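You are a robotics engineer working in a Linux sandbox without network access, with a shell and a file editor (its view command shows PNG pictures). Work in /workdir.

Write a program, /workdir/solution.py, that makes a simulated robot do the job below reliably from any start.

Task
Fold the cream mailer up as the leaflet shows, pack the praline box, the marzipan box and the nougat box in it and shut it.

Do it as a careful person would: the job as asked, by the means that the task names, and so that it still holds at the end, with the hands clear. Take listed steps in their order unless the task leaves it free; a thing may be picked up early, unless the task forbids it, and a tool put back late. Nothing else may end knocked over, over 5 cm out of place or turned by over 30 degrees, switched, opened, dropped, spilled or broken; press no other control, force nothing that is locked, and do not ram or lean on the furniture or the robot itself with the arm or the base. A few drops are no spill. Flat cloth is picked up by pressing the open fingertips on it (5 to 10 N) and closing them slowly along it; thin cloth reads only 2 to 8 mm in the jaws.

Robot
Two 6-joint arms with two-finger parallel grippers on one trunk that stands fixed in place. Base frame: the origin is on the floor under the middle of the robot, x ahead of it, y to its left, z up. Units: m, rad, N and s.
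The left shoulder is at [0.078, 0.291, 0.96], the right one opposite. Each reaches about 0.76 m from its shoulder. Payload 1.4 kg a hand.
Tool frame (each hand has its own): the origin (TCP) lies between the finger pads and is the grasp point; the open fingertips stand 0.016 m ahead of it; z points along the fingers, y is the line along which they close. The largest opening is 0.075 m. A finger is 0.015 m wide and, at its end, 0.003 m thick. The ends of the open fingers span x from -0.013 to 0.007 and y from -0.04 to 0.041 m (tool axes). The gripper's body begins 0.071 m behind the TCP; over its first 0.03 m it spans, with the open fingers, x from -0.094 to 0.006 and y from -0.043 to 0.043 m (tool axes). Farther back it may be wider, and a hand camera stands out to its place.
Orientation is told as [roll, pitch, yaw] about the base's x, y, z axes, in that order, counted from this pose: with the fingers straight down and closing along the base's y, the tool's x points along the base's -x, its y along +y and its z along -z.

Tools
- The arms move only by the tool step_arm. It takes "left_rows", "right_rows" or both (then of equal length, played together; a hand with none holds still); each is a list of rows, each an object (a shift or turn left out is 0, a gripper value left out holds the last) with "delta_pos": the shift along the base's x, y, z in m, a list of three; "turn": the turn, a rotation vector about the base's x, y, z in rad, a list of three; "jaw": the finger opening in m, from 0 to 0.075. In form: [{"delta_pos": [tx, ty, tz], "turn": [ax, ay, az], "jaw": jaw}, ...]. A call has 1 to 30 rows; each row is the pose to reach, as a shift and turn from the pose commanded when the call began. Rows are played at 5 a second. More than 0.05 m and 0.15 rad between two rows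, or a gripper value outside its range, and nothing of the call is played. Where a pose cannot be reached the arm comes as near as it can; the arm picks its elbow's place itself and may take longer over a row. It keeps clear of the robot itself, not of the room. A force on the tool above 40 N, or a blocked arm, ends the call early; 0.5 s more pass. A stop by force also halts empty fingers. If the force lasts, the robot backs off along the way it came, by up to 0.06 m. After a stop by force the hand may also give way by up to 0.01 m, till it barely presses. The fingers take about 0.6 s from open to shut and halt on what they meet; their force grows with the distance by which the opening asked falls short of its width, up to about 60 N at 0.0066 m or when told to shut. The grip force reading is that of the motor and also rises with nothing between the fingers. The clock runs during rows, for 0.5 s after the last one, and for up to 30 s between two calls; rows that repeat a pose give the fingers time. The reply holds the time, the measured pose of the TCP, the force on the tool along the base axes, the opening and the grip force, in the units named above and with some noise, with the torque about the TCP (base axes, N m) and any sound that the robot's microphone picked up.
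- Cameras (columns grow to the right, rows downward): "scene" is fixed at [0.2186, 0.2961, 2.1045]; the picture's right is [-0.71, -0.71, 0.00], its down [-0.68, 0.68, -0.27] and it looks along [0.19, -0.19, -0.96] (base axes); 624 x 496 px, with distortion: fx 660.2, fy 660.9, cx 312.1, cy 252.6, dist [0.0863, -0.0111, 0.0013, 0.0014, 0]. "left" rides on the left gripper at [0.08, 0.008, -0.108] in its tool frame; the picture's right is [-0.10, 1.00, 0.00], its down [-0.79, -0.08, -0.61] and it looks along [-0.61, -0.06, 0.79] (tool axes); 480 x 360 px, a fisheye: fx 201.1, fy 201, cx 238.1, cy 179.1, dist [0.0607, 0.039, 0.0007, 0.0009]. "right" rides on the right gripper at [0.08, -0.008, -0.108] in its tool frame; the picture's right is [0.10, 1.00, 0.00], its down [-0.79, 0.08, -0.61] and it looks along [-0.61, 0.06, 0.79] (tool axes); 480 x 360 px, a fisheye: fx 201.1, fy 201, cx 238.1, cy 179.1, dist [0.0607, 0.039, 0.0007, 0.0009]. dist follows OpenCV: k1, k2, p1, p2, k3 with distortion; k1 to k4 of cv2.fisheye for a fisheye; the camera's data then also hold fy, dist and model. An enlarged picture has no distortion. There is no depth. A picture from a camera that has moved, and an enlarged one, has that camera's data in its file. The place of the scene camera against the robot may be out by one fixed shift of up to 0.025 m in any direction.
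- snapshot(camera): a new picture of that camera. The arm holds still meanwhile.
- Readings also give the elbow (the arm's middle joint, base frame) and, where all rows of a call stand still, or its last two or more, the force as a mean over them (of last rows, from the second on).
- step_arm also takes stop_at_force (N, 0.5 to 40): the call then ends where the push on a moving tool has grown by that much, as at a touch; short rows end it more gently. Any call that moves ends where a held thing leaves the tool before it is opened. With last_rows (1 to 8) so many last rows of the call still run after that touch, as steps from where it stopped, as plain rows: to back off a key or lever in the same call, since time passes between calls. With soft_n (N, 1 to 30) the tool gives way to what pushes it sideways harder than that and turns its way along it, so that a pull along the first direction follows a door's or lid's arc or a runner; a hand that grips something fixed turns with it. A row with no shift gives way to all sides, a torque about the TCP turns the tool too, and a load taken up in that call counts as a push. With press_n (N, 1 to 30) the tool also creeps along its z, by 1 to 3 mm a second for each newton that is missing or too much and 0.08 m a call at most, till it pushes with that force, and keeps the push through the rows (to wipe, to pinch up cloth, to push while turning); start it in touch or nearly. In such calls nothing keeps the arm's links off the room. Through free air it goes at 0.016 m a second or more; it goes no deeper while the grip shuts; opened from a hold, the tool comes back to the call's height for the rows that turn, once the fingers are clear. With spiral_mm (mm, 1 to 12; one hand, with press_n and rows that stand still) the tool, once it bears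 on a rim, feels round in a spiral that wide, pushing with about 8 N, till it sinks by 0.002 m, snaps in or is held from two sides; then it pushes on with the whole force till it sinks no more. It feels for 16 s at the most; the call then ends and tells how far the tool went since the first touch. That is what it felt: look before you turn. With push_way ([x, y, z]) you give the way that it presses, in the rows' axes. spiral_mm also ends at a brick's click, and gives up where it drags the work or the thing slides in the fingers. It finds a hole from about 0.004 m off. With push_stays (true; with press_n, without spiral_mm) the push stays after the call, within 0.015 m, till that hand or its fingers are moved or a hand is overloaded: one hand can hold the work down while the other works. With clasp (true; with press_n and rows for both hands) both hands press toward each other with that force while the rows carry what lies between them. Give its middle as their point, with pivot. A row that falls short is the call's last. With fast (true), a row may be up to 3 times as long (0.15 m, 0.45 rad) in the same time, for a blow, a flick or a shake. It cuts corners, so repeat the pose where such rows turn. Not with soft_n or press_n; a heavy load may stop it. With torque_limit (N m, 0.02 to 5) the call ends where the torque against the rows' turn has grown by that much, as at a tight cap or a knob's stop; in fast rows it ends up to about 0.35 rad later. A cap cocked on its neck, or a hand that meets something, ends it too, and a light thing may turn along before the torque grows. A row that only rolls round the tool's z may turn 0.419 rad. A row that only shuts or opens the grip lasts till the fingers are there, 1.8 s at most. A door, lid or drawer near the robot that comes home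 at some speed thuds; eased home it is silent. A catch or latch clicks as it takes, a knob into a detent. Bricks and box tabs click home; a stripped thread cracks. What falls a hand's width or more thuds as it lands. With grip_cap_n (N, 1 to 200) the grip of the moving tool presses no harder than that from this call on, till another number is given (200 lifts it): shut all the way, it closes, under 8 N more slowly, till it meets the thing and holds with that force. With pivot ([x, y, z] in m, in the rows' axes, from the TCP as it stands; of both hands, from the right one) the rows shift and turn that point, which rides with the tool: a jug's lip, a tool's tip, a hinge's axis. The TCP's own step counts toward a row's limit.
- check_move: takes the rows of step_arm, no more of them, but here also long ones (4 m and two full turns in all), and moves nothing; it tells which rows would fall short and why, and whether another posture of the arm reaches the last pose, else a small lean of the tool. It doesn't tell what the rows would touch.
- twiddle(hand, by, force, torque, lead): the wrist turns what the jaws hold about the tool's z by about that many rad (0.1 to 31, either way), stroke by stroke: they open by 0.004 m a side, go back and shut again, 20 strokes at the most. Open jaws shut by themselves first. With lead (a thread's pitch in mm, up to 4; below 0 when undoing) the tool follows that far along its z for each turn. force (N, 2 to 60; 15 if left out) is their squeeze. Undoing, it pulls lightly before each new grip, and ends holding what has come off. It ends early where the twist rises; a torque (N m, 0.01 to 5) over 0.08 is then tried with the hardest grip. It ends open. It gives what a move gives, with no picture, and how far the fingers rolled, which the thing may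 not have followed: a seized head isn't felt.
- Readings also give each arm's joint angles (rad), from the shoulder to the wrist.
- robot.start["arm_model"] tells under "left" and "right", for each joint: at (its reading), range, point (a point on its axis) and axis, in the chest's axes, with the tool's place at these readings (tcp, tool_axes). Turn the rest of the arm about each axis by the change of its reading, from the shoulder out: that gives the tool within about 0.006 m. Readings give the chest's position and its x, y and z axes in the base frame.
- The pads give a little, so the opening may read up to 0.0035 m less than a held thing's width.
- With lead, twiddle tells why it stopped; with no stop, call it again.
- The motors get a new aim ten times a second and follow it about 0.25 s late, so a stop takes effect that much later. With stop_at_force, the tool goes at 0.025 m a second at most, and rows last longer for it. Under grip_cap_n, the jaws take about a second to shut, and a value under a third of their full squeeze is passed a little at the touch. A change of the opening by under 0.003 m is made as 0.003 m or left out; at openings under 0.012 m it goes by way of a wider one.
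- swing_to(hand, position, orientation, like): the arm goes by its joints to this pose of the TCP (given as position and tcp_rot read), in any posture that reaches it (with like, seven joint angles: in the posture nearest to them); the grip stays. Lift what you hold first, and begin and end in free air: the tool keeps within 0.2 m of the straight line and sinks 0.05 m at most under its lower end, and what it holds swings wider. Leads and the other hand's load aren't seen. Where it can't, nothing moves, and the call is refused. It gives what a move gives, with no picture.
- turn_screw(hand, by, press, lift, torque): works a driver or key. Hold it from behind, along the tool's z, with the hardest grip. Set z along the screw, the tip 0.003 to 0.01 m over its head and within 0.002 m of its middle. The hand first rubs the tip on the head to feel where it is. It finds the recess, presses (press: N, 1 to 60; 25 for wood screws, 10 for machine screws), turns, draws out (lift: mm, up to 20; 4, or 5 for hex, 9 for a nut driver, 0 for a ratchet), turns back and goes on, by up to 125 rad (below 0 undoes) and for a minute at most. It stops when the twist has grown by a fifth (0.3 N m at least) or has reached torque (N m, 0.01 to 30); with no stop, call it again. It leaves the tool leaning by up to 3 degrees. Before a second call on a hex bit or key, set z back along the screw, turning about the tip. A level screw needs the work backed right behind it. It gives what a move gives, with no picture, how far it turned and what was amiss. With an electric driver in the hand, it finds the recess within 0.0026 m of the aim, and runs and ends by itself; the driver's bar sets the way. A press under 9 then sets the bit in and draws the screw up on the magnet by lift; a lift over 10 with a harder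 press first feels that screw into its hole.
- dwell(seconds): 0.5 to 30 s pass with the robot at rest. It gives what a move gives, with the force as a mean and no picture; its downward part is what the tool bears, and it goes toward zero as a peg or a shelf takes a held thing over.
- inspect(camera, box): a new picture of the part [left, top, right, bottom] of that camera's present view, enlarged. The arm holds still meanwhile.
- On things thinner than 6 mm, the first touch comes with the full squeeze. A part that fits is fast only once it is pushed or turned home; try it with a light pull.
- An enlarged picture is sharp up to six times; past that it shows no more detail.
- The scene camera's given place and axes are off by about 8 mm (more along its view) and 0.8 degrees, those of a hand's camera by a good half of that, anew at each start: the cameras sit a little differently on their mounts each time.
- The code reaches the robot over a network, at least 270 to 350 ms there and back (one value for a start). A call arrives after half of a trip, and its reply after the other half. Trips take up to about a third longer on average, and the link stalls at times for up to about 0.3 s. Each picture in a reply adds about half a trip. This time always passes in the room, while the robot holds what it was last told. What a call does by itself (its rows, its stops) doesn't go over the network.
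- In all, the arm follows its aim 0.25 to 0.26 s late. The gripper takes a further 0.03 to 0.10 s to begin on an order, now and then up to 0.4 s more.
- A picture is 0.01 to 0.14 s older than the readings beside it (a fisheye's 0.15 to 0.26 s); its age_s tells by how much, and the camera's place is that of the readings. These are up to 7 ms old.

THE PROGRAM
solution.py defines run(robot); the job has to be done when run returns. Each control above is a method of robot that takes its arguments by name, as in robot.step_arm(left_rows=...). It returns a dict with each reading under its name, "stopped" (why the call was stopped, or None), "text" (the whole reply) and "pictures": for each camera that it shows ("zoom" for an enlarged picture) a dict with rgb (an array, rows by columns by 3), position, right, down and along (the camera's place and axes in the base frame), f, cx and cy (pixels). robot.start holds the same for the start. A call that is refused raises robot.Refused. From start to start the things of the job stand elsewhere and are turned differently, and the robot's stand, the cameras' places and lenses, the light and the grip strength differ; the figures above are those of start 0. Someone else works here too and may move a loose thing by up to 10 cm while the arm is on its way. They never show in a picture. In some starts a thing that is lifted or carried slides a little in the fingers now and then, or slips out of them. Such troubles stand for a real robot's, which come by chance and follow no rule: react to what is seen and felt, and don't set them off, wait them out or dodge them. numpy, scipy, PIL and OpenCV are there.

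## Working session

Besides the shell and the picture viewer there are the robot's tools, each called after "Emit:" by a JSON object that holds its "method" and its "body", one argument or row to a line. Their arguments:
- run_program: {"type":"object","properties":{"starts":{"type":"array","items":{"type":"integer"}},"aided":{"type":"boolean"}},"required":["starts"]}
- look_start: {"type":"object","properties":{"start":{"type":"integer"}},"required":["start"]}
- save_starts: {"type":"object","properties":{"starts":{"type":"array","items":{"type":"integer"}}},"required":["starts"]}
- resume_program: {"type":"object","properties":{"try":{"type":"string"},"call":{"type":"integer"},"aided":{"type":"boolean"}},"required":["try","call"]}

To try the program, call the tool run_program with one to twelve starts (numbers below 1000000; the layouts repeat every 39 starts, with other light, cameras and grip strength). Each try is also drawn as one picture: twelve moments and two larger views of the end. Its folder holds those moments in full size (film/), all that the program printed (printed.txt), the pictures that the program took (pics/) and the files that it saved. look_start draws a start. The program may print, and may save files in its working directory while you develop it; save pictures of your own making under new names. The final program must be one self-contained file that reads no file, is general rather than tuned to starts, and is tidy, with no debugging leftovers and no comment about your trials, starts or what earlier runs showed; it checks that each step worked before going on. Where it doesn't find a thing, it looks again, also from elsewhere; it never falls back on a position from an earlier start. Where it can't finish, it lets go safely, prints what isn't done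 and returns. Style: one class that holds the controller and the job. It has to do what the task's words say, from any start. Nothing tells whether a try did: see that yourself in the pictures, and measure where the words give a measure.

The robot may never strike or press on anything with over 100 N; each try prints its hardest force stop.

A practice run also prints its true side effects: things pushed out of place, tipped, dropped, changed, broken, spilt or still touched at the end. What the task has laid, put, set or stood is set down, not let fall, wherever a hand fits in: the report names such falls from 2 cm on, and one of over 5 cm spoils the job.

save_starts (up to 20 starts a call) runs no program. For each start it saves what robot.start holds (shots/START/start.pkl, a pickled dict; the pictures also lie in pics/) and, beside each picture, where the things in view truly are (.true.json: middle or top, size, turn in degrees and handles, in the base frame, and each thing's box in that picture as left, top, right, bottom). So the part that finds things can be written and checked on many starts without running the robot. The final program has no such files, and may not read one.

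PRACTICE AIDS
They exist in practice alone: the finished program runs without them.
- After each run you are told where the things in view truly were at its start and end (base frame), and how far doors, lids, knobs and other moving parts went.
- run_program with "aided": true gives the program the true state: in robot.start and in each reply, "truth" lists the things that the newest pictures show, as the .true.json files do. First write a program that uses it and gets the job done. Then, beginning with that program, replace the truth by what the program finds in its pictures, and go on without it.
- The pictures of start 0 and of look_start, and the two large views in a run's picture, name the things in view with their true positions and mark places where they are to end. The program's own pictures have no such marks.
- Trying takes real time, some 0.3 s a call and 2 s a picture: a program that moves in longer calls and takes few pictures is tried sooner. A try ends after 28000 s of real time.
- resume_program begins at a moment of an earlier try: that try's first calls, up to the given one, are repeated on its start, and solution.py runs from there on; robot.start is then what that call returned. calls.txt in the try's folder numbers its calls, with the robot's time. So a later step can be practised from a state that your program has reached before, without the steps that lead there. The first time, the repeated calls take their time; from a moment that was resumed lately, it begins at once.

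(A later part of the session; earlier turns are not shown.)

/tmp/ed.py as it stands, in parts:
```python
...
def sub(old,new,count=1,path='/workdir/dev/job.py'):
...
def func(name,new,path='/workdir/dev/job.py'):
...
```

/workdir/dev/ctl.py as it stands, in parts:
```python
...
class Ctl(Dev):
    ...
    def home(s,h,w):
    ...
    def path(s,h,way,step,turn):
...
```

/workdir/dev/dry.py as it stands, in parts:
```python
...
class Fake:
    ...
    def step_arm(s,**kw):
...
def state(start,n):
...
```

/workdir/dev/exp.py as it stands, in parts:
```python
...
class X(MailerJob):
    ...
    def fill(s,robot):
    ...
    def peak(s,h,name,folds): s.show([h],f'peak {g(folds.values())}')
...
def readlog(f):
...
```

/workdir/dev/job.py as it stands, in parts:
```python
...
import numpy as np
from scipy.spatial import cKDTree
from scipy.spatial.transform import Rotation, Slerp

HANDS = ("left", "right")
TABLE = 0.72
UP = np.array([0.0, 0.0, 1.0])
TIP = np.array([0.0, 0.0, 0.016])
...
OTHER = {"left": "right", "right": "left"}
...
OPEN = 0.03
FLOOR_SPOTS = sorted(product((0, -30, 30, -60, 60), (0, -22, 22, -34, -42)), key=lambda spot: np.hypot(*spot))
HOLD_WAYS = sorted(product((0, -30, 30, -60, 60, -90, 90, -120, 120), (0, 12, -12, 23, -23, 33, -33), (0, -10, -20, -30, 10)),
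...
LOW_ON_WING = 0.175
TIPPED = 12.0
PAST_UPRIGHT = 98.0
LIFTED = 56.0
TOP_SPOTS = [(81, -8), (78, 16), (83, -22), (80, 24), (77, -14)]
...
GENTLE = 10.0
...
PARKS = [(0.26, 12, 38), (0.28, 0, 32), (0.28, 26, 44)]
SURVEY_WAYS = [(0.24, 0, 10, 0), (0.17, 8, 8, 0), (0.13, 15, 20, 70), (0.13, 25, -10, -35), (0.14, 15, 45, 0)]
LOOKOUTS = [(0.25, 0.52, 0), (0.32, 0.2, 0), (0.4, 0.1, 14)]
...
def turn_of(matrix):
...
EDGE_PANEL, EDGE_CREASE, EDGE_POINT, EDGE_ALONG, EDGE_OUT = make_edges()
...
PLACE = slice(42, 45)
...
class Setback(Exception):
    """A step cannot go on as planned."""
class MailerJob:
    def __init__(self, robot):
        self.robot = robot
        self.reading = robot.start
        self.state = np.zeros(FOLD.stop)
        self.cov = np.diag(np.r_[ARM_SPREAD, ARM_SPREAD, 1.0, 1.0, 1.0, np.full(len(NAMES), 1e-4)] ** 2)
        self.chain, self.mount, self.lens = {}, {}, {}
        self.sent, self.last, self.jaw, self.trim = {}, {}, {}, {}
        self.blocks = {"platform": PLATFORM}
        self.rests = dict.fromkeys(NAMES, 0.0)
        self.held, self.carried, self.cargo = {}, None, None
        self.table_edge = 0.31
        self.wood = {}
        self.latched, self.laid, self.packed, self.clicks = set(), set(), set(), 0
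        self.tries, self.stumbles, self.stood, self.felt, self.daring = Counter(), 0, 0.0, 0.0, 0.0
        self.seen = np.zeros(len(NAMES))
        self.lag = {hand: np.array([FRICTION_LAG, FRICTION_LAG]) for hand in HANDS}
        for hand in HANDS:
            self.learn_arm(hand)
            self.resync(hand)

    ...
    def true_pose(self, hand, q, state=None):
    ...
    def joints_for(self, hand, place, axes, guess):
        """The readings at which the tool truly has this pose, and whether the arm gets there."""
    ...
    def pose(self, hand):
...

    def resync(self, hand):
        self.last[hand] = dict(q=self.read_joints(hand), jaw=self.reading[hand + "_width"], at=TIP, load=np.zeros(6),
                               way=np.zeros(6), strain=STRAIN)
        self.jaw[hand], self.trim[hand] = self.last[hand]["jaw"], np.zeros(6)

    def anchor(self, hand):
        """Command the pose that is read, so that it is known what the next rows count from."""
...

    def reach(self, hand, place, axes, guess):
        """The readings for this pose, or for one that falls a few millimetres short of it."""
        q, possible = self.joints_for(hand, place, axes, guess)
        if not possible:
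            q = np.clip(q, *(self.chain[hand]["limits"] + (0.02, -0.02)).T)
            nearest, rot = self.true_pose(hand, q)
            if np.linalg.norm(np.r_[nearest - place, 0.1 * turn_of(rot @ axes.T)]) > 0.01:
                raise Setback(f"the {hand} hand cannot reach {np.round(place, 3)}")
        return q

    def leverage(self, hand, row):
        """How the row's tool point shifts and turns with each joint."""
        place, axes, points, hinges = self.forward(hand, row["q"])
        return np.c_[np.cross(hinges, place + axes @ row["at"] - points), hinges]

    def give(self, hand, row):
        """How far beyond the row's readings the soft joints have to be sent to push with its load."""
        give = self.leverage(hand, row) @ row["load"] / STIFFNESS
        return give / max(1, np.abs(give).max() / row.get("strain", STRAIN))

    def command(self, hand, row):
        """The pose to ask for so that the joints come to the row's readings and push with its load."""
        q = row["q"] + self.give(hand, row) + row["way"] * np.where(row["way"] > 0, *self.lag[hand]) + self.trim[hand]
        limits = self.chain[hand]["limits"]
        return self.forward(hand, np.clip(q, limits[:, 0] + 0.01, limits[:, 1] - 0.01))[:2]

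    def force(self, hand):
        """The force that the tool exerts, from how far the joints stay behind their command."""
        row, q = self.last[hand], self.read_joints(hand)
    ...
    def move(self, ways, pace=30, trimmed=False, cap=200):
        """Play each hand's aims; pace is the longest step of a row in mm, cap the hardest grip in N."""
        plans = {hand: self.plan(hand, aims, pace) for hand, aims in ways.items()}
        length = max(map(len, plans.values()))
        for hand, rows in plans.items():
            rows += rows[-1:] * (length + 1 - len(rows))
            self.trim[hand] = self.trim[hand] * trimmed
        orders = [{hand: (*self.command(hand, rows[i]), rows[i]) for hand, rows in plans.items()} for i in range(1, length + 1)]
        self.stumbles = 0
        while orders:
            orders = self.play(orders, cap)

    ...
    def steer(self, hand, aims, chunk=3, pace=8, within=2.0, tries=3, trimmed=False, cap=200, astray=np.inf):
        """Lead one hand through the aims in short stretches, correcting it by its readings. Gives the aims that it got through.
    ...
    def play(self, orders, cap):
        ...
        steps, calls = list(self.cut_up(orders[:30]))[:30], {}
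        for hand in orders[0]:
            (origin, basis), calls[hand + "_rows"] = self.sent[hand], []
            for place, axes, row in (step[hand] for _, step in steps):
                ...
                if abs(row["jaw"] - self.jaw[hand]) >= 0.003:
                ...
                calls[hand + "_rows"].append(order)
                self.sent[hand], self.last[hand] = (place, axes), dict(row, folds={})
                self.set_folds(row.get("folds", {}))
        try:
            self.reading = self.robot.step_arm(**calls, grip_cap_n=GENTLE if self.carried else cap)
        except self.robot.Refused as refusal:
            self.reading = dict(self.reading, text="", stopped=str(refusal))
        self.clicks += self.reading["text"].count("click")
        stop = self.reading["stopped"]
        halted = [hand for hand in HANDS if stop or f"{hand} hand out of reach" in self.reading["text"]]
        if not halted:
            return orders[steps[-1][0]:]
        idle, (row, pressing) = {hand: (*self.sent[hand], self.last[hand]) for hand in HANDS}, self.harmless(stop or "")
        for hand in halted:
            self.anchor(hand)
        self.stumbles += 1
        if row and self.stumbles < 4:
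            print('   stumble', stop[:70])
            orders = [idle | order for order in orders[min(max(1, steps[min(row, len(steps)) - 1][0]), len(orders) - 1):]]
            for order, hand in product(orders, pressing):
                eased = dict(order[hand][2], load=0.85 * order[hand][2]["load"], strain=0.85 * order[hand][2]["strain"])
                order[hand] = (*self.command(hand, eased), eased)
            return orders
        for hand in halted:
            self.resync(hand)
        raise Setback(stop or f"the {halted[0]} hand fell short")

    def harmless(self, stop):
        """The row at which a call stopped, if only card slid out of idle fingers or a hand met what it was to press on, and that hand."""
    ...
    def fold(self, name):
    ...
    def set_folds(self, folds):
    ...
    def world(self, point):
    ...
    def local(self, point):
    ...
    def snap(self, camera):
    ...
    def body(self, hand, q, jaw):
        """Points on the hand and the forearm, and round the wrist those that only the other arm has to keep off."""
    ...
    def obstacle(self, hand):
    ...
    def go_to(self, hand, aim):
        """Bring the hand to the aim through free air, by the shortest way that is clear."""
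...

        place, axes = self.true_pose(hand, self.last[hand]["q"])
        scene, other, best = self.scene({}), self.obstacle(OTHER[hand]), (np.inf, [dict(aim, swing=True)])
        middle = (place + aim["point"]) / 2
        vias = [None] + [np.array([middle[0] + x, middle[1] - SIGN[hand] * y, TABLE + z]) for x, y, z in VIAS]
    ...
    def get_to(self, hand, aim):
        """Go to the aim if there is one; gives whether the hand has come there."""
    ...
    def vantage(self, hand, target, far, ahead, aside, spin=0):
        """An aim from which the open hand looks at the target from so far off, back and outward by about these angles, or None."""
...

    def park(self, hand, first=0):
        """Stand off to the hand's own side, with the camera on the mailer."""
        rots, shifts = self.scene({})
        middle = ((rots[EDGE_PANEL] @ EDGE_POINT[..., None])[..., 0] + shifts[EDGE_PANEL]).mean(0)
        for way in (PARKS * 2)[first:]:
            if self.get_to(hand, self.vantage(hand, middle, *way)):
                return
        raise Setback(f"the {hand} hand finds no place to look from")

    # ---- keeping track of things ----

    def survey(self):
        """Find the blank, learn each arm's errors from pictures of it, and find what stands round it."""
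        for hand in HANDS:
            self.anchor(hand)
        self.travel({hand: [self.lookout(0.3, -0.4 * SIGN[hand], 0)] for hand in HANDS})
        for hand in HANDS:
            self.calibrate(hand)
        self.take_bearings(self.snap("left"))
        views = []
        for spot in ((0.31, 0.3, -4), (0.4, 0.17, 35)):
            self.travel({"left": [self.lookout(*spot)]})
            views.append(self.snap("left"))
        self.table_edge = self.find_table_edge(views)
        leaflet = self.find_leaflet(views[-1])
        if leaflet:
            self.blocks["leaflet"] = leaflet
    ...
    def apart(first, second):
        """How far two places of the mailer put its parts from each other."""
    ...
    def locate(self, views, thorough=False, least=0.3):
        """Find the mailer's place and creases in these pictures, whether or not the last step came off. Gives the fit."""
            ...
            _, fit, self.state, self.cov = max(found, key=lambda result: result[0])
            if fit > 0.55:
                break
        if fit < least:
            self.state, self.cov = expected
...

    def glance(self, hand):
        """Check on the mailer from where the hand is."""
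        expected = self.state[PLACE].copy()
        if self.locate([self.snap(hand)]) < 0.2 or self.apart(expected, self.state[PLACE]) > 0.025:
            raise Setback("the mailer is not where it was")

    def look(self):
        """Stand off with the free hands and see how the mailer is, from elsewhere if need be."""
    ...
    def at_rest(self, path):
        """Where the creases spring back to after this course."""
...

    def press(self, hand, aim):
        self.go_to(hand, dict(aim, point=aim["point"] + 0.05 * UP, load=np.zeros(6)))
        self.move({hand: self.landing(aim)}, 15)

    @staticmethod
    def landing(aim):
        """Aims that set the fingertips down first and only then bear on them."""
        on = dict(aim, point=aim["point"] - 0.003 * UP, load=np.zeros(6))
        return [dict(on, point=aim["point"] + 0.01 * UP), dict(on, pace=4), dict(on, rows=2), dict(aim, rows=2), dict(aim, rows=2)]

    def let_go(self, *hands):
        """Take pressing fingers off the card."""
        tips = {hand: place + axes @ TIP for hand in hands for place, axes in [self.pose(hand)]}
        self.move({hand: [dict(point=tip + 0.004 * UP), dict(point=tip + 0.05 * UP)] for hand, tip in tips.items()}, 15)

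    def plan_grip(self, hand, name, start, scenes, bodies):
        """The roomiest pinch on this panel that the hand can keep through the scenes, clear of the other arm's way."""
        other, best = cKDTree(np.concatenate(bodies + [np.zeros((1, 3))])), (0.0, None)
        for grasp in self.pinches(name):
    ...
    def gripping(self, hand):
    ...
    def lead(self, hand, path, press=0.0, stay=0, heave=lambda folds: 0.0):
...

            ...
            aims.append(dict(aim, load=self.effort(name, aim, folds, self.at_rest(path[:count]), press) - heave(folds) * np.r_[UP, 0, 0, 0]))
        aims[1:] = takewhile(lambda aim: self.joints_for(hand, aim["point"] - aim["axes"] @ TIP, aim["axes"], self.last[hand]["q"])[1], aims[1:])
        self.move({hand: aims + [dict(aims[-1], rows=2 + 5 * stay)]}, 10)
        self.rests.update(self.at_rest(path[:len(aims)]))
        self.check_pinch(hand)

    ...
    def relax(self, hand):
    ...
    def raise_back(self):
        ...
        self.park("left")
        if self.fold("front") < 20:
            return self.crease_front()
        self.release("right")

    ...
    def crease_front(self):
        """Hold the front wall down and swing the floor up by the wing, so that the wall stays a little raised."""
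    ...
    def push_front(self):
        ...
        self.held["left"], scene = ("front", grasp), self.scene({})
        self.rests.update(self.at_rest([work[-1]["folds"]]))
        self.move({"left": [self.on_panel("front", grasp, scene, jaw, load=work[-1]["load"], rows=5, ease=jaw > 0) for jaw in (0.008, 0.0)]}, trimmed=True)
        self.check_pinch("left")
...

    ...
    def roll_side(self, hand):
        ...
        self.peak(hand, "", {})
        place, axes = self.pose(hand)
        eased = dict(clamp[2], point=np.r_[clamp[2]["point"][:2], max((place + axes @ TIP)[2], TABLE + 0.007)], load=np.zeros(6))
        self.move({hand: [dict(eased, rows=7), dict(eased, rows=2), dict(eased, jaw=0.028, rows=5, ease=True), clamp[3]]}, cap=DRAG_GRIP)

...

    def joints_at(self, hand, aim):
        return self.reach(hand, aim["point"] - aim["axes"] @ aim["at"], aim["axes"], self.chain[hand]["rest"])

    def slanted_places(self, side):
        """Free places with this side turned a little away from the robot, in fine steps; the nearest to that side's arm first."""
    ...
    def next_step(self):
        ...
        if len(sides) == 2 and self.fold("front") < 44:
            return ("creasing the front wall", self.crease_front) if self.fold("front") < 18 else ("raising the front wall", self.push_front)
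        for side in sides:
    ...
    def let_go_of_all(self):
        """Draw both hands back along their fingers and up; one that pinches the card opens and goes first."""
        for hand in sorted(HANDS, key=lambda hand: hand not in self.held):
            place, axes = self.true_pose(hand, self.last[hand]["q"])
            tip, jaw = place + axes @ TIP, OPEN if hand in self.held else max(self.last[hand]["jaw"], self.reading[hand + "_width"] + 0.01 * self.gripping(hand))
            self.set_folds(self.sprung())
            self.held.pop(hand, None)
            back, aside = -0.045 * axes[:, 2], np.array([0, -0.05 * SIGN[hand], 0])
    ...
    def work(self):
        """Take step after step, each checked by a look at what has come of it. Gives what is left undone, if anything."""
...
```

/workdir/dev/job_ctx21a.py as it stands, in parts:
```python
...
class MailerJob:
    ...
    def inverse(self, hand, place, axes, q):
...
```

```bash
cd /workdir && grep -h "Setback" runs/070_start*/out.txt | cut -c1-260; cat dev/exp.py | head -120; cat dev/ed.py
```

```text
Setback in raising the back wall: stopped in row 11 (left hand): the force on the tool passed its limit at 40 N (the readings are from after the stop); the commanded pose is now the measured one.
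Setback in raising the back wall: the right hand does not have the right wing.
Setback in raising the back wall: the right hand does not have the right wing.
Setback in raising the back wall: the right hand does not have the right wing.
Setback in turning the right back ear in: the mailer is not where it was.
Setback in holding the front wall for the right side: the left hand fell short.
Setback in raising the back wall: stopped in row 10 (left hand): the force on the tool passed its limit at 40 N (the readings are from after the stop); the commanded pose is now the measured one.
Setback in raising the back wall: the right hand does not have the right wing.
Setback in raising the back wall: the right hand does not have the right wing.
Setback in raising the back wall: the right hand does not have the right wing.
Setback in folding the tuck: the left hand cannot reach [0.5 0.1 1. ].
Setback in raising the back wall: the right hand cannot reach [0.5 0.1 0.8].
Setback in raising the back wall: the right hand cannot reach [0.5 0.1 0.8].
Setback in raising the back wall: the right hand cannot reach [0.5 0.1 0.8].
Setback in raising the back wall: the right hand cannot reach [0.5 0.  0.8].
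Setback in raising the wing: the left hand fell short.
Setback in turning the right back ear in: the right hand cannot reach [0.5 0.  0.8].
Setback in creasing the front wall: the left hand finds no spot to hold the mailer down.
Setback in raising the back wall: the mailer cannot be made out.
Setback in raising the back wall: the left hand fell short.
Setback in raising the back wall: the mailer cannot be made out.
Setback in raising the back wall: the mailer cannot be made out.
Setback in raising the wing: stopped in row 4 (left hand): the force on the tool passed its limit at 40 N (the readings are from after the stop); the commanded pose is now the measured one.
Setback in creasing the front wall: the left hand finds no spot to hold the mailer down.
Setback in creasing the front wall: the hands find no place where they can work on the mailer.
Setback in creasing the front wall: the hands find no place where they can work on the mailer.
import sys, pickle, time, glob
sys.path.insert(0,'/workdir/dev')
from job import *
import job
np.set_printoptions(precision=1,suppress=True,linewidth=170)
def short(n): return ''.join(w[0] for w in n.replace('cream mailer','').split()).upper() if n!='cream mailer' else 'M'
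def jobname(n): return n.replace('cream mailer ','').replace('wall top','top').replace(' wall','').replace('lid wing','wing').replace(' flap','')
g=lambda v:','.join(f'{x:.0f}' for x in v)
BEGAN=time.time(); WALL=3600
class Proxy:
    def __init__(s,robot,J): s._r=robot; s._J=J; s.start=robot.start; s.Refused=robot.Refused
    def __getattr__(s,name):
        def call(**kw):
            if time.time()-BEGAN>WALL: print('WALL'); raise SystemExit
            J=s._J; J.calls+=1; r=getattr(s._r,name)(**kw); J.take(r)
            with open('log.pkl','ab') as f: pickle.dump(dict(call=J.calls,name=name,reply={k:v for k,v in r.items() if k!='pictures'},state=J.state.copy(),cov=J.cov.astype(np.float32) if name=='snapshot' else None,lens=J.lens,sent=dict(J.sent),last=dict(J.last),T=dict(J.T),reading={k:v for k,v in J.reading.items() if k not in('pictures','text','truth','arm_model')},tag=J.tag,all={k:v for k,v in J.__dict__.items() if k not in('robot','reading')}|dict(reading={k:v for k,v in J.reading.items() if k!='pictures'})),f)
            return r
        return call
class X(MailerJob):
    dry=False
    def draw(s,*a): pass
    def __init__(s,robot,resume=None):
        s.calls=0; s.T={}; s.tag=''
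        if isinstance(resume,tuple):
            d=glob.glob(f'/workdir/runs/{resume[0]}*')[0]; e=[e for e in readlog(d+'/log.pkl') if e['call']==resume[1]][0]
            s.fill(robot); s.__dict__.update(e['all']); s.robot=Proxy(robot,s)
            if e['name'] not in('snapshot','inspect'): s.reading=e['reply']
            if isinstance(s.blocks,list): s.blocks={'platform':PLATFORM,'leaflet':s.blocks[-1]}; true_blocks(s,s.T)
        elif resume:
            s.fill(robot); s.__dict__.update(pickle.load(open(resume,'rb'))); s.robot=Proxy(robot,s)
        else:
            super().__init__(Proxy(robot,s)); s.take(robot.start)
    def fill(s,robot):
        MailerJob.__init__(s,type('R',(),dict(start=pickle.load(open('/workdir/shots/12/start.pkl','rb')))))
    def true_place(s):
        m=s.T['cream mailer']; return np.r_[m['centre'][:2],np.radians(m['yaw'])]
    quiet=False
    def note(s,doing):
        s.tag=doing; print(f"== #{s.calls} {s.reading['clock']:.0f}s {doing}")
        if doing.startswith(s.until) or s.reading["clock"]>s.limit and not doing.startswith(("shutting","folding")): raise SystemExit
    until=(); limit=1e9
    def locate(s,views,*more):
        t=time.process_time(); fit=super().locate(views,*more); s.cpu=time.process_time()-t
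        if s.T and not s.dry:
            m=s.T['cream mailer']; d=s.state[PLACE]-s.true_place(); d[2]=wrapped(d[2])
            o=[f"{short(n)}{t_['now']:.0f}{s.fold(jobname(n))-t_['now']:+.0f}"+('' if n in s.fresh else '?') for n,t_ in s.T.items() if 'now' in t_ and jobname(n) not in s.latched and max(abs(t_['now']),abs(s.fold(jobname(n))))>4]
            print(f"#{s.calls} {''.join(v['hand'][0] for v in views)} fit{fit*100:.0f} {g(s.true_place()*[1000,1000,57.3])} e{g(d*[1000,1000,57.3])}"+(f" tilt{m['tilt']}" if m['tilt'] else ''),*o)
        elif not s.dry: print(f"#{s.calls} fit{fit*100:.0f} {g(s.state[PLACE]*[1000,1000,57.3])}",*[f'{short(n)}{s.fold(n):.0f}' for n in NAMES if n not in s.latched and abs(s.fold(n))>4])
        return fit
    def why(s,h,aim,other=None): return why(s,h,aim,other)
    def peak(s,h,name,folds): s.show([h],f'peak {g(folds.values())}')
    def take(s,r):
        s.fresh={t['name'] for t in r.get('truth',[])}
        s.T.update({t['name']:t for t in r.get('truth',[])})
    def mark(s,name):
        s.tag=name; d={k:v for k,v in s.__dict__.items() if k!='robot'}; d['reading']={k:v for k,v in s.reading.items() if k!='pictures'}
        pickle.dump(d,open(f'{name}.pkl','wb')); print(f'[{name} call {s.calls}]')
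    def truth(s):
        m=s.T.get('cream mailer')
        return ((f"{m['centre'][0]*1000:.0f},{m['centre'][1]*1000:.0f},{m['yaw']:.0f}"+(f" tilt{m['tilt']}" if m['tilt'] else '')) if m else '')+' '+' '.join(f"{short(n)}={t['now']:.0f}{'' if n in s.fresh else '?'}" for n,t in s.T.items() if 'now' in t and abs(t['now'])>1.4)
    def show(s,hands=HANDS,tag=''):
        L=s.reading; o=f"{tag} {L['clock']:.0f}s"
        for h in hands:
            p,R=s.pose(h); at=s.last[h]['at']; pd,Rd=s.true_pose(h,s.last[h]['q'])
            o+=f" {h[0]}={g(s.local(p+R@at))} e={g((p+R@at-pd-Rd@at)@s.basis()*1000)} r={np.degrees(np.linalg.norm(turn_of(R@Rd.T))):.0f} F={','.join(f'{x:.1f}' for x in s.force(h)@s.basis())} w={L[h+'_width']*1000:.0f}"
        ex=[l for l in L['text'].split('\n') if l and not l.startswith(('left_','right_','left joints','right joints','clock','chest'))]
        print(f'#{s.calls}',o,L['stopped'] or '',ex or '','|',s.truth())
    def go(s,left=None,right=None,tag='',quiet=False,free=False,**kw):
        ways={h:(w if isinstance(w,list) else [w]) for h,w in(('left',left),('right',right)) if w is not None}
        ok=s.travel(ways,**kw) if free else s.move(ways,**kw)
        if not quiet or not ok: s.show(ways,tag)
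        return ok
    def st(s,h,aims,tag='',**kw):
        ok=s.steer(h,aims,**kw); s.show([h],tag+f' trim{g(s.trim[h]*1000)}'); return ok
    def use_truth(s):
        for n,t in s.T.items():
            if 'now' in t and n in s.fresh and jobname(n) in NAMES: s.state[FOLD.start+NAMES.index(jobname(n))]=np.radians(t['now']); s.rests[jobname(n)]=s.rests[jobname(n)] if any(CARRIES[NAMES.index(jobname(n)),NAMES.index(v[0])] for v in s.held.values()) else t['now']
    def zoom(s,p,half):
        if not hasattr(s,'cam'): s.cam={k:v for k,v in s.snap('scene').items() if k not in('rgb','smooth')}
        c=s.cam; P=s.world(np.array(p,float)); u=project(c,P); r=half/1000/np.linalg.norm(P-c['place'])*c['f']
        s.robot.inspect(camera='scene',box=[int(max(0,u[0]-r)),int(max(0,u[1]-r*.8)),int(min(623,u[0]+r)),int(min(495,u[1]+r*.8))])
def base(p,yaw=0,pitch=0,roll=0,**kw):
    return dict(point=np.array(p,float),axes=Rotation.from_euler('zyx',[yaw,pitch,roll],degrees=True).as_matrix()@DOWNWARD,**kw)
def readlog(f):
    out=[]
    with open(f,'rb') as h:
        while True:
            try: out.append(pickle.load(h))
            except EOFError: return out

def desc(J,name,p):
    if not p: return 'NONE'
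    h,gr,hold,path=p; o=h[0]
    for f in (path[0],path[-1]):
        a=J.on_panel(name,gr,J.scene(f)); z=-a['axes'][:,2]@J.basis(); o+=f" [{g(f.values())}] up={g(z*100)}"
    return o+f" hold {g(J.local(hold['point'])[:2])} lean {np.degrees(np.arccos(-hold['axes'][2,2])):.0f}"

def why(J,h,aim,other=None):
    """which limit binds for this aim"""
    place=aim['point']-aim['axes']@aim['at']; q,ok=J.joints_for(h,place,aim['axes'],J.chain[h]['rest']); P=J.body(h,q,aim['jaw']); rots,shifts=aim['scene']; touch=aim.get('touch',{})
    reach=np.r_[(TIP[2]-HAND[:,2])*1000,np.full(len(P)-len(HAND),1e3)]; loc=(P-shifts[:,None])@rots
    gaps=np.hypot(look_up(GAPS,loc,np.arange(len(NAMES))[:,None])/2,loc[...,2]*1000)-5; D={}
    part=lambda i:'arm' if i>=len(HAND) else g(HAND[i]*1000)
    for k,n in enumerate(NAMES):
        x=np.where(reach<touch.get(n,0),99,gaps[k]); D[n+'@'+part(x.argmin())]=x.min()
    x=np.where(reach>=touch.get('table',0),(P[:,2]-TABLE)*1000-4,99); D['table@'+part(x.argmin())]=x.min()
    for i,(c,yaw,half) in J.blocks.items():
        x=np.where(reach<touch.get(i,0),99,(np.abs((P-c)@turn(UP*yaw))-half).max(1)*1000-8); D[f'{i}@'+part(x.argmin())]=x.min()
    lim=J.chain[h]['limits']; x=70*(np.minimum(q-lim[:,0],lim[:,1]-q)-(0.1,0.1,0.2,0.08,0.15,0.08)); D[f'joint{x.argmin()}']=x.min() if ok else -99
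    if other is not None: D['other']=other.query(P)[0].min()*1000-22
    return ' '.join(f'{k}={v:.0f}' for k,v in sorted(D.items(),key=lambda x:x[1])[:3])

def true_blocks(J,T):
    for n in TREATS:
        t=T[n]; J.blocks[n]=(np.array(t['centre']),np.radians(t['yaw']),np.array(TREATS[n]))
    t=T['marzipan box']; J.blocks['board']=(np.r_[t['centre'][:2],.725],np.radians(t['yaw']),np.array([.12,.07,.005]))
import re
def sub(old,new,count=1,path='/workdir/dev/job.py'):
    s=open(path).read(); assert s.count(old)>=1,('missing',old[:70]); assert count==0 or s.count(old)==count,(s.count(old),old[:70]); open(path,'w').write(s.replace(old,new))
def func(name,new,path='/workdir/dev/job.py'):
    s=open(path).read(); m=re.search(r'(    @staticmethod\n)?    def '+name+r'\(.*?\n(?=\n    (def |@|# ----)|\n\n|\Z)',s,re.S); assert m,name
    open(path,'w').write(s[:m.start()]+(new.strip('\n')+'\n' if new else '')+s[m.end()+(0 if new else 1):])
```

```bash
cd /workdir && cp dev/job.py dev/job_ctx22a.py && cat > /tmp/e1.py <<'EOF'
import sys; sys.path.insert(0,'/workdir/dev')
from ed import *
sub("from scipy.spatial import cKDTree\n","from scipy.optimize import least_squares\nfrom scipy.spatial import cKDTree\n")
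sub("(0, -22, 22, -34, -42))","(0, -22, 22, -31, -38))")
func("reach",'''
    def reach(self, hand, place, axes, guess):
        """The readings for this pose, or for one that falls a little short of it, in its turn rather than at the fingertips."""
        def miss(q):
            nearest, rot = self.true_pose(hand, q)
            return np.r_[nearest - place + (rot - axes) @ TIP, 0.04 * turn_of(rot @ axes.T)]

        q, possible = self.joints_for(hand, place, axes, guess)
        if possible:
            return q
        bounds = (self.chain[hand]["limits"] + (0.02, -0.02)).T
        q = np.clip(q, bounds[0] + 1e-4, bounds[1] - 1e-4)
        if np.linalg.norm(miss(q)) < 0.06:
            fit = least_squares(lambda step: np.r_[miss(q + step), 0.004 * step], np.zeros(6), bounds=bounds - q, max_nfev=8)
            if np.linalg.norm(fit.fun) < 0.01:
                return q + fit.x
        raise Setback(f"the {hand} hand cannot reach {np.round(place, 3)}")

    def joints_at(self, hand, aim):
        return self.reach(hand, aim["point"] - aim["axes"] @ aim["at"], aim["axes"], self.chain[hand]["rest"])

    def within_reach(self, hand, aim):
        try:
            self.joints_at(hand, aim)
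        except Setback:
            return False
        return True
''')
sub('''    def joints_at(self, hand, aim):
        return self.reach(hand, aim["point"] - aim["axes"] @ aim["at"], aim["axes"], self.chain[hand]["rest"])

    def slanted_places''','''    def slanted_places''')
sub('''        aims[1:] = takewhile(lambda aim: self.joints_for(hand, aim["point"] - aim["axes"] @ TIP, aim["axes"], self.last[hand]["q"])[1], aims[1:])
        self.move({hand: aims + [dict(aims[-1], rows=2 + 5 * stay)]}, 10)
        self.rests.update(self.at_rest(path[:len(aims)]))
''','''        aims[1:] = takewhile(lambda aim: self.within_reach(hand, aim), aims[1:])
        self.move({hand: aims + [dict(aims[-1], rows=2 + 5 * stay)]}, 10)
''')
sub('''        self.rests.update(self.at_rest([work[-1]["folds"]]))
''','')
# play
sub('''                self.sent[hand], self.last[hand] = (place, axes), dict(row, folds={})
                self.set_folds(row.get("folds", {}))
        try:
            self.reading = self.robot.step_arm(**calls, grip_cap_n=GENTLE if self.carried else cap)
        except self.robot.Refused as refusal:
            self.reading = dict(self.reading, text="", stopped=str(refusal))
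        self.clicks += self.reading["text"].count("click")
        stop = self.reading["stopped"]
        halted = [hand for hand in HANDS if stop or f"{hand} hand out of reach" in self.reading["text"]]
        if not halted:
            return orders[steps[-1][0]:]
        idle, (row, pressing) = {hand: (*self.sent[hand], self.last[hand]) for hand in HANDS}, self.harmless(stop or "")
        for hand in halted:
            self.anchor(hand)
        self.stumbles += 1
        if row and self.stumbles < 4:
            print('   stumble', stop[:70])
            orders = [idle | order for order in orders[min(max(1, steps[min(row, len(steps)) - 1][0]), len(orders) - 1):]]
            for order, hand in product(orders, pressing):
                eased = dict(order[hand][2], load=0.85 * order[hand][2]["load"], strain=0.85 * order[hand][2]["strain"])
                order[hand] = (*self.command(hand, eased), eased)
            return orders
''','''                self.sent[hand], self.last[hand] = (place, axes), dict(row, folds={})
        try:
            self.reading = self.robot.step_arm(**calls, grip_cap_n=GENTLE if self.carried else cap)
        except self.robot.Refused as refusal:
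            self.reading = dict(self.reading, text="", stopped=f"row 0: {refusal}")
        self.clicks += self.reading["text"].count("click")
        stop = self.reading["stopped"] or ""
        played = steps[:int((re.findall(r"row (\\d+)", stop) or [len(steps)])[0])]
        for folds in (row.get("folds", {}) for _, step in played for _, _, row in step.values()):
            self.set_folds(folds)
            self.rests.update(self.at_rest([folds]))
        halted = [hand for hand in HANDS if stop or f"{hand} hand out of reach" in self.reading["text"]]
        if not halted:
            return orders[steps[-1][0]:]
        idle, (harmless, pressing) = {hand: (*self.sent[hand], self.last[hand]) for hand in HANDS}, self.judge(stop)
        for hand in halted:
            self.anchor(hand)
        self.stumbles += 1
        if harmless and played and self.stumbles < 4:
            print('   stumble', stop[:90])
            orders = orders[min(max(1, played[-1][0]), len(orders) - 1):]
            orders = [idle | order for order in orders[:1] * 2 * len(pressing) + orders]
            for order, hand in product(orders, pressing):
                eased = dict(order[hand][2], load=0.85 * order[hand][2]["load"], strain=0.85 * order[hand][2]["strain"])
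                order[hand] = (*self.command(hand, eased), eased)
            return orders
''')
func("harmless",'''
    def judge(self, stop):
        """Whether a call stopped only as card slid out of idle fingers or a hand met what it was to press on, and that hand."""
        hand, why = (re.findall(r"\\((\\w+) hand\\): the (held|arm|force)", stop) or [("", "")])[0]
        if why in ("arm", "force"):
            return self.last[hand]["load"][2] < -5, [hand]
        return why == "held" and hand not in self.held and not self.carried, []
''')
# parked hands
sub('''        self.latched, self.laid, self.packed, self.clicks = set(), set(), set(), 0
''','''        self.parked, self.latched, self.laid, self.packed, self.clicks = set(), set(), set(), set(), 0
''')
sub('''        length = max(map(len, plans.values()))
        for hand, rows in plans.items():
''','''        length = max(map(len, plans.values()))
        self.parked -= set(ways)
        for hand, rows in plans.items():
            self.make_way(hand, rows[::-2])
''')
sub('''        place, axes = self.true_pose(hand, self.last[hand]["q"])
        scene, other, best = self.scene({}), self.obstacle(OTHER[hand]), (np.inf, [dict(aim, swing=True)])
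''','''        self.make_way(hand, [dict(q=self.joints_at(hand, aim), jaw=0.075)])
        place, axes = self.true_pose(hand, self.last[hand]["q"])
        scene, other, best = self.scene({}), self.obstacle(OTHER[hand]), (np.inf, [dict(aim, swing=True)])
''')
func("park",'''
    def park(self, hand, first=0):
        """Stand off to the hand's own side, with the camera on the mailer."""
        for way in (PARKS * 2)[first:]:
            if self.get_to(hand, self.vantage(hand, self.middle(), *way)):
                return self.parked.add(hand)
        raise Setback(f"the {hand} hand finds no place to look from")

    def middle(self):
        rots, shifts = self.scene({})
        return ((rots[EDGE_PANEL] @ EDGE_POINT[..., None])[..., 0] + shifts[EDGE_PANEL]).mean(0)

    def make_way(self, hand, rows):
        """Send the other hand farther off if it stands idle by where these rows take this one."""
        other = OTHER[hand]
        if other not in self.parked:
            return
        near = cKDTree(np.concatenate([self.body(hand, row["q"], row["jaw"])[::2] for row in rows]))
        gap = near.query(self.obstacle(other).data[::2], distance_upper_bound=ELBOW_ROOM)[0].min()
        if gap < ELBOW_ROOM:
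            print('   make way', other, round(gap * 1000))
            self.parked.remove(other)
            for aim in filter(None, (self.vantage(other, self.middle(), *way) for way in FAR_PARKS)):
                if near.query(self.body(other, self.joints_at(other, aim), 0.075))[0].min() > gap + 0.02 and self.get_to(other, aim):
                    return
''')
sub('''SURVEY_WAYS =''','''FAR_PARKS = [(0.33, 6, 50), (0.33, 20, 56), (0.4, 10, 58)]
ELBOW_ROOM = 0.055
SURVEY_WAYS =''')
# glance
func("glance",'''
    def glance(self, hand):
        """Check on the mailer from where the hand is. One that the other hand holds cannot have gone far."""
        expected, fit = self.state[PLACE].copy(), self.locate([self.snap(hand)], False, 0.4 if self.held else 0.3)
        if not self.held and (fit < 0.2 or self.apart(expected, self.state[PLACE]) > 0.025):
            raise Setback("the mailer is not where it was")
''')
sub('''            if fit > 0.55:
                break
        if fit < least:''','''            if fit > 0.55 or self.held and not thorough:
                break
        if fit < least:''')
func("press",'''
    def press(self, hand, aim):
        """Set the shut fingertips on the card, and bear on it from the height at which they meet it."""
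        spot, free = self.local(aim["point"]), dict(aim, load=np.zeros(6))
        self.go_to(hand, dict(free, point=aim["point"] + 0.05 * UP))
        if not self.held:
            self.glance(hand)
        aim = dict(aim, point=self.world(spot))
        self.steer(hand, [dict(free, point=aim["point"] + 0.015 * UP)], pace=15, within=4, tries=1)
        self.move({hand: self.landing(aim)}, 15, True)
        for _ in range(3):
            self.peak(hand, "", {})
            higher = self.tip(hand)[2] - aim["point"][2]
            if -0.003 < higher < 0.005:
                break
            aim = dict(aim, point=aim["point"] + np.clip(higher, -0.01, 0.005) * UP)
            self.move({hand: [dict(aim, rows=3), dict(aim, rows=2)]}, trimmed=True)
''')
sub('''    def resync(self, hand):''','''    def tip(self, hand):
        place, axes = self.pose(hand)
        return place + axes @ TIP

    def resync(self, hand):''')
sub('''        tips = {hand: place + axes @ TIP for hand in hands for place, axes in [self.pose(hand)]}
        self.move({hand: [dict(point=tip + 0.004 * UP), dict(point=tip + 0.05 * UP)] for hand, tip in tips.items()}, 15)
''','''        self.move({hand: [dict(point=self.tip(hand) + height * UP) for height in (0.004, 0.05)] for hand in hands}, 15)
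''')
sub('''        place, axes = self.pose(hand)
        eased = dict(clamp[2], point=np.r_[clamp[2]["point"][:2], max((place + axes @ TIP)[2], TABLE + 0.007)], load=np.zeros(6))
''','''        eased = dict(clamp[2], point=np.r_[clamp[2]["point"][:2], max(self.tip(hand)[2], TABLE + 0.007)], load=np.zeros(6))
''')
sub('''        place, axes = self.pose(hand)
        self.felt = min(90, 88 - np.degrees((place + axes @ TIP - home[-1]["point"])[2] / 0.06))
''','''        self.felt = min(90, 88 - np.degrees((self.tip(hand) - home[-1]["point"])[2] / 0.06))
''')
sub('''        for hand in sorted(HANDS, key=lambda hand: hand not in self.held):
            place, axes''','''        for hand in sorted(HANDS, key=lambda hand: hand not in self.held):
            if hand in self.held and self.gripping(hand):
                with suppress(Setback):
                    self.relax(hand)
            place, axes''')
sub('''if self.fold("front") < 18 else''','''if self.fold("front") < CREASED else''')
sub('''        if self.fold("front") < 20:
            return self.crease_front()''','''        if self.fold("front") < CREASED:
            return self.crease_front()''')
sub('''TIPPED = 12.0
''','''TIPPED = 12.0
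CREASED = 13.0
''')
EOF
python3 /tmp/e1.py && cat dev/dry.py | head -80; cat dev/dryall.py
```

```text
import sys, os, pickle, types, runpy
sys.path.insert(0,'/workdir/dev')
import exp, job
from exp import *
from scipy.spatial import cKDTree
from plot import Plot, save
def cloud(w):
    F=[]
    for z in np.r_[16:-30:-3,-30:-65:-6]:
        xs=np.interp(z,[-54,-49,-40,-21,16],[-96,-75,-57,-39,-7]); t=np.interp(z,[-64,-50,-40,-11,16],[24,22,18.6,6.6,2])
        for x in np.linspace(xs,6.5,max(3,int((6.5-xs)/5))):
            for s in(1,-1): F+=[(x,s*w/2,z),(x,s*(w/2+t),z)]
    B=[(x,y,z) for x in np.linspace(-96,6,14) for y in np.linspace(-43,43,12) for z in(-58,-72,-85) if z!=-72 or abs(y)>42 or x in(-96,6)]
    B+=[(-44+29*np.cos(a),29*np.sin(a),z) for a in np.arange(0,6.28,.3) for z in np.arange(-85,-200,-8)]
    B+=[(x,y,-125) for x in np.arange(-15,75,6) for y in(-7,7)]+[(85+x,y,-115+z) for x in(-16,0,16) for y in(-22,0,22) for z in(-16,0,16)]
    return np.array(F+B)/1000
def panel_cloud(k):
    uv=np.stack(np.meshgrid(np.arange(-230,230,3.),np.arange(-130,290,3.)),-1).reshape(-1,2)/1000; uv=uv[covered(MASKS[k],uv)]; return np.c_[uv,0*uv[:,0]]
PC=[panel_cloud(k) for k in range(len(NAMES))]
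def body(J,h,row):
    p,R=J.true_pose(h,row['q']); C=cloud(row['jaw']*1000); pts=J.forward(h,row['q'])[2]
    arm=np.concatenate([np.linspace(pts[i],pts[i+1],8) for i in(1,2,3)]); return p+C@R.T,C,arm
SHOTS=[]
def draw(J,title=''):
    rots,shifts=J.frames(); P=[Plot(-260,260,-10,300,400,gx=50,title=title+' u-z'),Plot(-220,300,-10,300,400,gx=50,title='v-z'),Plot(-260,260,-150,160,400,gx=50,title='u-v')]; ax=[[0,2],[1,2],[0,1]]
    for p,a in zip(P,ax):
        for k,n in enumerate(NAMES): p.line(J.local(np.c_[np.array(PANELS[n][3])/1000,np.zeros(len(PANELS[n][3]))]@rots[k].T+shifts[k])[:,a],6,True)
        for i,h in enumerate(HANDS):
            W,_,arm=body(J,h,J.last[h]); p.dots(J.local(W)[:,a],i,.6); p.line(J.local(arm)[:,a],i,t=2)
    SHOTS.extend(P); save(SHOTS[-15:],3)
class Fake:
    class Refused(Exception): pass
    def __init__(s,start): s.start=start; s.clock=0
    def reply(s):
        J=s.J; r=dict(clock=s.clock,stopped=None,text='')
        for h in HANDS:
            q=J.last[h]['q']; p,R=J.forward(h,q)[:2]
            r.update({h+'_position':p,h+'_tcp_rot':Rotation.from_matrix(R@DOWNWARD).as_euler('xyz'),h+'_joint angles':np.insert(q,2,0),h+'_width':max(J.jaw[h],0.002),h+'_ft_force':np.zeros(3),h+'_wrist_torque':np.zeros(3),h+'_grip_force':0})
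        return r
    def step_arm(s,**kw):
        for h in HANDS:
            rows=kw.get(h+'_rows')
            if rows:
                P=np.array([[0,0,0]]+[r['delta_pos'] for r in rows]); Q=Rotation.from_rotvec([[0,0,0]]+[r['turn'] for r in rows])
                a=np.linalg.norm(np.diff(P,axis=0),axis=1).max(); b=(Q[1:]*Q[:-1].inv()).magnitude().max(); n=len(rows)
                if a>0.048 or b>0.145: print('   !! ROW TOO LONG',h,round(a,3),round(b,3))
        s.clock+=n*.2+.85; return s.reply()
    def swing_to(s,**kw): return s.reply()
    def dwell(s,seconds): s.clock+=seconds; return s.reply()
EDGES=[300,216,256,170,192,162,288,310,276,162,240,308,284,162,240,208,288,162,292,284,232,208,162,280,296,228,162,162,162,228,308,292,240,162,310,208,200,248,260]
LEAF={}
def install(start,check=True):
    L=pickle.load(open('/workdir/dev/layouts.pkl','rb'))[start%39]; m=L['cream mailer']; st=pickle.load(open(f'/workdir/shots/{start%39}/start.pkl','rb')); F=Fake(st)
    init=X.__init__
    def new(s,robot,resume=None):
        init(s,robot,resume); s.robot=F; F.J=s; s.dry=True; F.clock=0
        if not resume:
            s.state[PLACE]=*m['centre'][:2],np.radians(m['yaw']); s.T=dict(L); true_blocks(s,L); s.table_edge=EDGES[start%39]/1000
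            s.blocks['leaflet']=(np.array([LEAF.get(start%39,EDGES[start%39]+450)/1000+.1,m['centre'][1]-.03,.72]),0.,np.array([.1,.2,.3]))
    X.__init__=new
    def snap(s,c): F.clock+=.6; return dict(hand=c,place=np.zeros(3))
    X.snap=snap; X.track=lambda s,*a,**k:1.0; X.seat_camera=X.track; X.zoom=X.use_truth=lambda s,*a,**k:None; X.search_blank=lambda s,v:(1.0,s.state[PLACE].copy())
    X.mark=lambda s,n:print(f'[{n}] {F.clock:.0f}s'); X.draw=draw; X.show=lambda s,*a:None
    move=X.move
    def checked(s,ways,pace=30,trimmed=False,cap=200):
        plans={h:s.plan(h,a,pace) for h,a in ways.items()}; n=max(map(len,plans.values())); worst={}; state=s.state.copy()
        def note(k,d,i):
            if d<worst.get(k,(1e9,))[0]: worst[k]=(d,i)
        for i in range(1,n):
            rows={h:plans[h][min(i,len(plans[h])-1)] if h in plans else s.last[h] for h in HANDS}
            for h in plans:
                for name,a in rows[h].get('folds',{}).items(): state[FOLD.start+NAMES.index(name)]=np.radians(a)
            rots,shifts=s.frames(state); B={h:body(s,h,rows[h]) for h in HANDS}
            Cm={h:body(s,h,dict(rows[h],q=s.inverse(h,*s.command(h,rows[h]),rows[h]['q'])[0])) if np.abs(rows[h]['load']).max()>3 else B[h] for h in HANDS}
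            note('cmd hands',cKDTree(Cm['left'][0]).query(Cm['right'][0])[0].min()*1000-10,i)
            note('hands',cKDTree(B['left'][0]).query(B['right'][0])[0].min()*1000-20,i)
            note('arms',min(cKDTree(B['left'][2]).query(B['right'][2])[0].min()-0.08,cKDTree(B['left'][2]).query(B['right'][0])[0].min()-.04,cKDTree(B['right'][2]).query(B['left'][0])[0].min()-.04)*1000-20,i)
            for h in HANDS:
                W,C,arm=B[h]; far=C[:,2]<-0.006; T=cKDTree(W[far])
                if h in plans:
import sys; sys.path.insert(0,'/workdir/dev')
from dry import *
import cProfile, pstats
"""dryall.py START [step-number] [check] [prof]"""
start=int(sys.argv[1]); F=install(start,'check' in sys.argv); os.makedirs('/tmp/dry',exist_ok=True); os.chdir('/tmp/dry')
job.MOST_TRIES=1
if 'v' in sys.argv: verbose()
J=X(F); t0=time.process_time(); n=0
def note(s,d):
    global n; n+=1
    pickle.dump({k:v for k,v in s.__dict__.items() if k!='robot'},open(f'/tmp/dry/s{start}_{n}.pkl','wb'))
    print(f"== {n} {d} sim {F.clock:.0f} cpu {time.process_time()-t0:.0f} at {g(s.state[PLACE]*[1000,1000,57.3])}",flush=True)
X.note=note
if len(sys.argv)>2 and sys.argv[2].isdigit(): J.__dict__.update(pickle.load(open(f'/tmp/dry/s{start}_{sys.argv[2]}.pkl','rb'))); J.tries.clear(); n=int(sys.argv[2])-1
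else: J.survey()
pr=cProfile.Profile()
if 'prof' in sys.argv: pr.enable()
print('LEFT:',J.work(),f'sim {F.clock:.0f} cpu {time.process_time()-t0:.0f}')
if 'prof' in sys.argv: pr.disable(); pstats.Stats(pr).strip_dirs().sort_stats('cumtime').print_stats(32)
```

```bash
cd /workdir && export OMP_NUM_THREADS=1; grep -n -B6 -A3 "passed its limit" runs/070_start8/out.txt | cut -c1-220; (python3 dev/dryall.py 11 > /tmp/o11.txt 2>&1 &) ; python3 dev/dryall.py 24 > /tmp/o24.txt 2>&1; sleep 5; grep -h "LEFT\|make way\|Setback\|Error\|tight" /tmp/o11.txt /tmp/o24.txt
```

```text
   make way right 53
   make way left 47
   make way left 54
   make way left 43
LEFT: None sim 1024 cpu 59
   make way right 12
   make way left 47
   make way left 54
   make way left 43
LEFT: None sim 1108 cpu 70
```

```bash
cd /workdir && grep -l "row 4 (left hand): the force" runs/070_start*/out.txt; grep -h -B8 -A3 "row 4 (left hand): the force" runs/070_start*/out.txt | cut -c1-220; grep -B2 -A1 "make way" /tmp/o24.txt | cut -c1-150
```

```text
runs/070_start6/out.txt
#225 peak 162,-62,-15,-75,-75 808s r=144,-35,27 e=31,-29,-48 r=19 F=-2.0,2.2,0.3 w=2   | 235,110,-81 tilt70 L=14
#226 peak 162,-62,-15,-75,-75 837s r=144,-35,27 e=31,-28,-48 r=20 F=-2.2,2.2,0.2 w=2   | 233,109,-81 tilt70 L=14 RLW=2
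#233 l fit23 359,189,-90 e61,11,-2 tilt17 BW7+84 RBE1-40 LBE1-39 L33-63
#235 l fit19 359,189,-91 e61,11,-1 tilt17 BW7+84 RBE1-40 LBE1-39 L33-63
#237 l fit23 359,189,-91 e61,11,-1 tilt17 BW7+84 RBE1-40 LBE1-39? L33-63
Setback in raising the back wall: the mailer cannot be made out.
#245 rl fit92 329,195,-93 e-13,9,1 L13+1? RLW19-1
== #245 894s raising the wing
Setback in raising the wing: stopped in row 4 (left hand): the force on the tool passed its limit at 40 N (the readings are from after the stop); the commanded pose is now the measured one.
#264 lr fit86 324,201,-93 e-13,9,1 L12+2? RLW19-0
== #264 958s raising the wing
#273 lr fit90 338,184,-92 e-14,10,1 L13+1? RLW19-0
== 1 raising the wing sim 19 cpu 0 at 495,314,42
   make way right 12
wing [ 17.2 -24.1  95.5] [ 17.2 -24.1  95.5] hold [-50. 181.   4.] 10.000000000000012
--
moved 0,0,0
moved 0,0,0
   make way left 47
== 15 packing the marzipan box sim 766 cpu 49 at 395,110,-90
--
moved 0,0,0
moved 0,0,0
   make way left 54
== 16 packing the nougat box sim 824 cpu 50 at 395,110,-90
--
moved 0,0,0
moved 0,0,0
   make way left 43
== 17 folding the tuck sim 878 cpu 51 at 395,110,-90
```

```bash
cd /workdir && export OMP_NUM_THREADS=1; cat > /tmp/c3.py <<'EOF'
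import sys; sys.path.insert(0,'/workdir/dev')
from exp import *
from scipy.spatial import cKDTree
import glob
for d in sorted(glob.glob('/workdir/runs/070_start*')):
    log=readlog(d+'/log.pkl'); J=X.__new__(X); J.fill(None); out=[]
    for e in log:
        if e['name']!='step_arm': continue
        J.__dict__.update(e['all']); t=e['reply']['text']
        B={}
        for h in HANDS:
            q=J.inverse(h,*e['sent'][h],e['last'][h]['q'])[0]; B[h]=J.body(h,q,e['last'][h]['jaw'])
        dist=cKDTree(B['left']).query(B['right'])[0].min()*1000
        if 'other arm' in t: out.append(f"#{e['call']} MEET {dist:.0f}")
        elif dist<40: out.append(f"{dist:.0f}")
    print(d[-7:],*out)
EOF
python3 /tmp/c3.py | cut -c1-250
```

```text
_start1 24 37 34 17 11 37 35 38
start10 32
start11 31 36 22 23 #194 MEET 10 23 30 8 14 37 34 34 38 25 38 39 37 39 38 38 35 23 40 39
start13 31
start14 34 25 40 38 29 40 24 22 38 34 35 40 37 30 39 40 37 28
start16 26 35 39 35 31 30
_start2 11 32
start24 #61 MEET 4 30 33 18 35 38 32 28 30 22 20
start28 36 26 34 31 26 30 29 37 36 33 27 22 13 12
_start4 23 40 37 20 35
_start6 29 22 32
_start8
```

```bash
cd /workdir && export OMP_NUM_THREADS=1 && sed -i 's/^ELBOW_ROOM = 0.055/ELBOW_ROOM = 0.036/' dev/job.py && grep -n "ELBOW_ROOM\|CREASED\|def judge\|def make_way\|def tip\|def within_reach" dev/job.py; grep -n "def state" -A8 dev/dry.py; grep "^==" /tmp/o11.txt | head -8
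```

```text
49:CREASED = 13.0
79:ELBOW_ROOM = 0.036
369:    def tip(self, hand):
437:    def within_reach(self, hand, aim):
578:    def judge(self, stop):
1216:    def make_way(self, hand, rows):
1222:        gap = near.query(self.obstacle(other).data[::2], distance_upper_bound=ELBOW_ROOM)[0].min()
1223:        if gap < ELBOW_ROOM:
1878:        if self.fold("front") < CREASED:
2583:            return ("creasing the front wall", self.crease_front) if self.fold("front") < CREASED else ("raising the front wall", self.push_front)
109:def state(start,n):
110-    F=install(start,False); J=X(F); J.__dict__.update(pickle.load(open(f'/tmp/dry/s{start}_{n}.pkl','rb'))); print(g(J.state[PLACE]*[1000,1000,57.3]),{n:round(J.fold(n)) for n in NAMES if abs(J.fold(n))>1}); return J
111-if __name__=='__main__':
112-    F=install(int(sys.argv[1]) if len(sys.argv)>1 else 4); os.makedirs('/tmp/dry',exist_ok=True); os.chdir('/tmp/dry')
113-    runpy.run_path('/workdir/solution.py')['run'](F); print('dry time',round(F.clock))
== 1 raising the wing sim 17 cpu 0 at 437,210,-94
== 2 raising the back wall sim 132 cpu 8 at 365,200,-117
== 3 raising the front wall sim 259 cpu 13 at 420,200,-92
== 4 holding the front wall for the right side sim 317 cpu 14 at 420,200,-92
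== 5 turning the right front ear in sim 339 cpu 20 at 395,150,-90
== 6 turning the right back ear in sim 367 cpu 23 at 395,150,-90
== 7 rolling the right side up sim 409 cpu 25 at 395,150,-90
== 8 pressing the right side home sim 477 cpu 26 at 395,150,-90
```

```bash
cd /workdir && cat dev/build.py; cat dev/batch.sh; ls dev/resume.txt 2>&1
```

```text
"""self-contained dev solution: job.py + logging subclass"""
job=open('/workdir/dev/job.py').read(); exp=open('/workdir/dev/exp.py').read()
exp=exp.replace("sys.path.insert(0,'/workdir/dev')\n",'').replace('from job import *\n','').replace('import job\n','')
tail='''
def run(robot):
    global MOST_TRIES
    cv2.setNumThreads(1); out=sys.stdout; sys.stdout=open('out.txt','w',buffering=1); MOST_TRIES=4; X.limit=%d
    try:
        if 'arm_model' not in robot.start or robot.start.get('clock',1)>0.5:
            spec=open('/workdir/dev/resume.txt').read().split('\\n')
            name,call=spec[0].split(); J=X(robot,(name,int(call))); J.tries=Counter(); X.limit=1e9; exec('\\n'.join(spec[1:]))
            print('LEFT',J.work())
        else:
            J=X(robot); J.do()
        print('END',J.reading['clock'])
    except SystemExit: print('CUT')
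    except Exception:
        import traceback; traceback.print_exc(file=sys.stdout)
    sys.stdout=out
'''
import sys
open('/workdir/solution.py','w').write('import os\nos.environ["OMP_NUM_THREADS"]="1"\n'+job+'\n\n'+exp+tail%(int(sys.argv[1]) if len(sys.argv)>1 else 1900))
#!/bin/bash
export OMP_NUM_THREADS=1 OPENBLAS_NUM_THREADS=1; mkdir -p /tmp/out
for s in "$@"; do nice python3 /workdir/dev/dryall.py $s > /tmp/out/$s.txt 2>&1; done
ls: cannot access 'dev/resume.txt': No such file or directory
```

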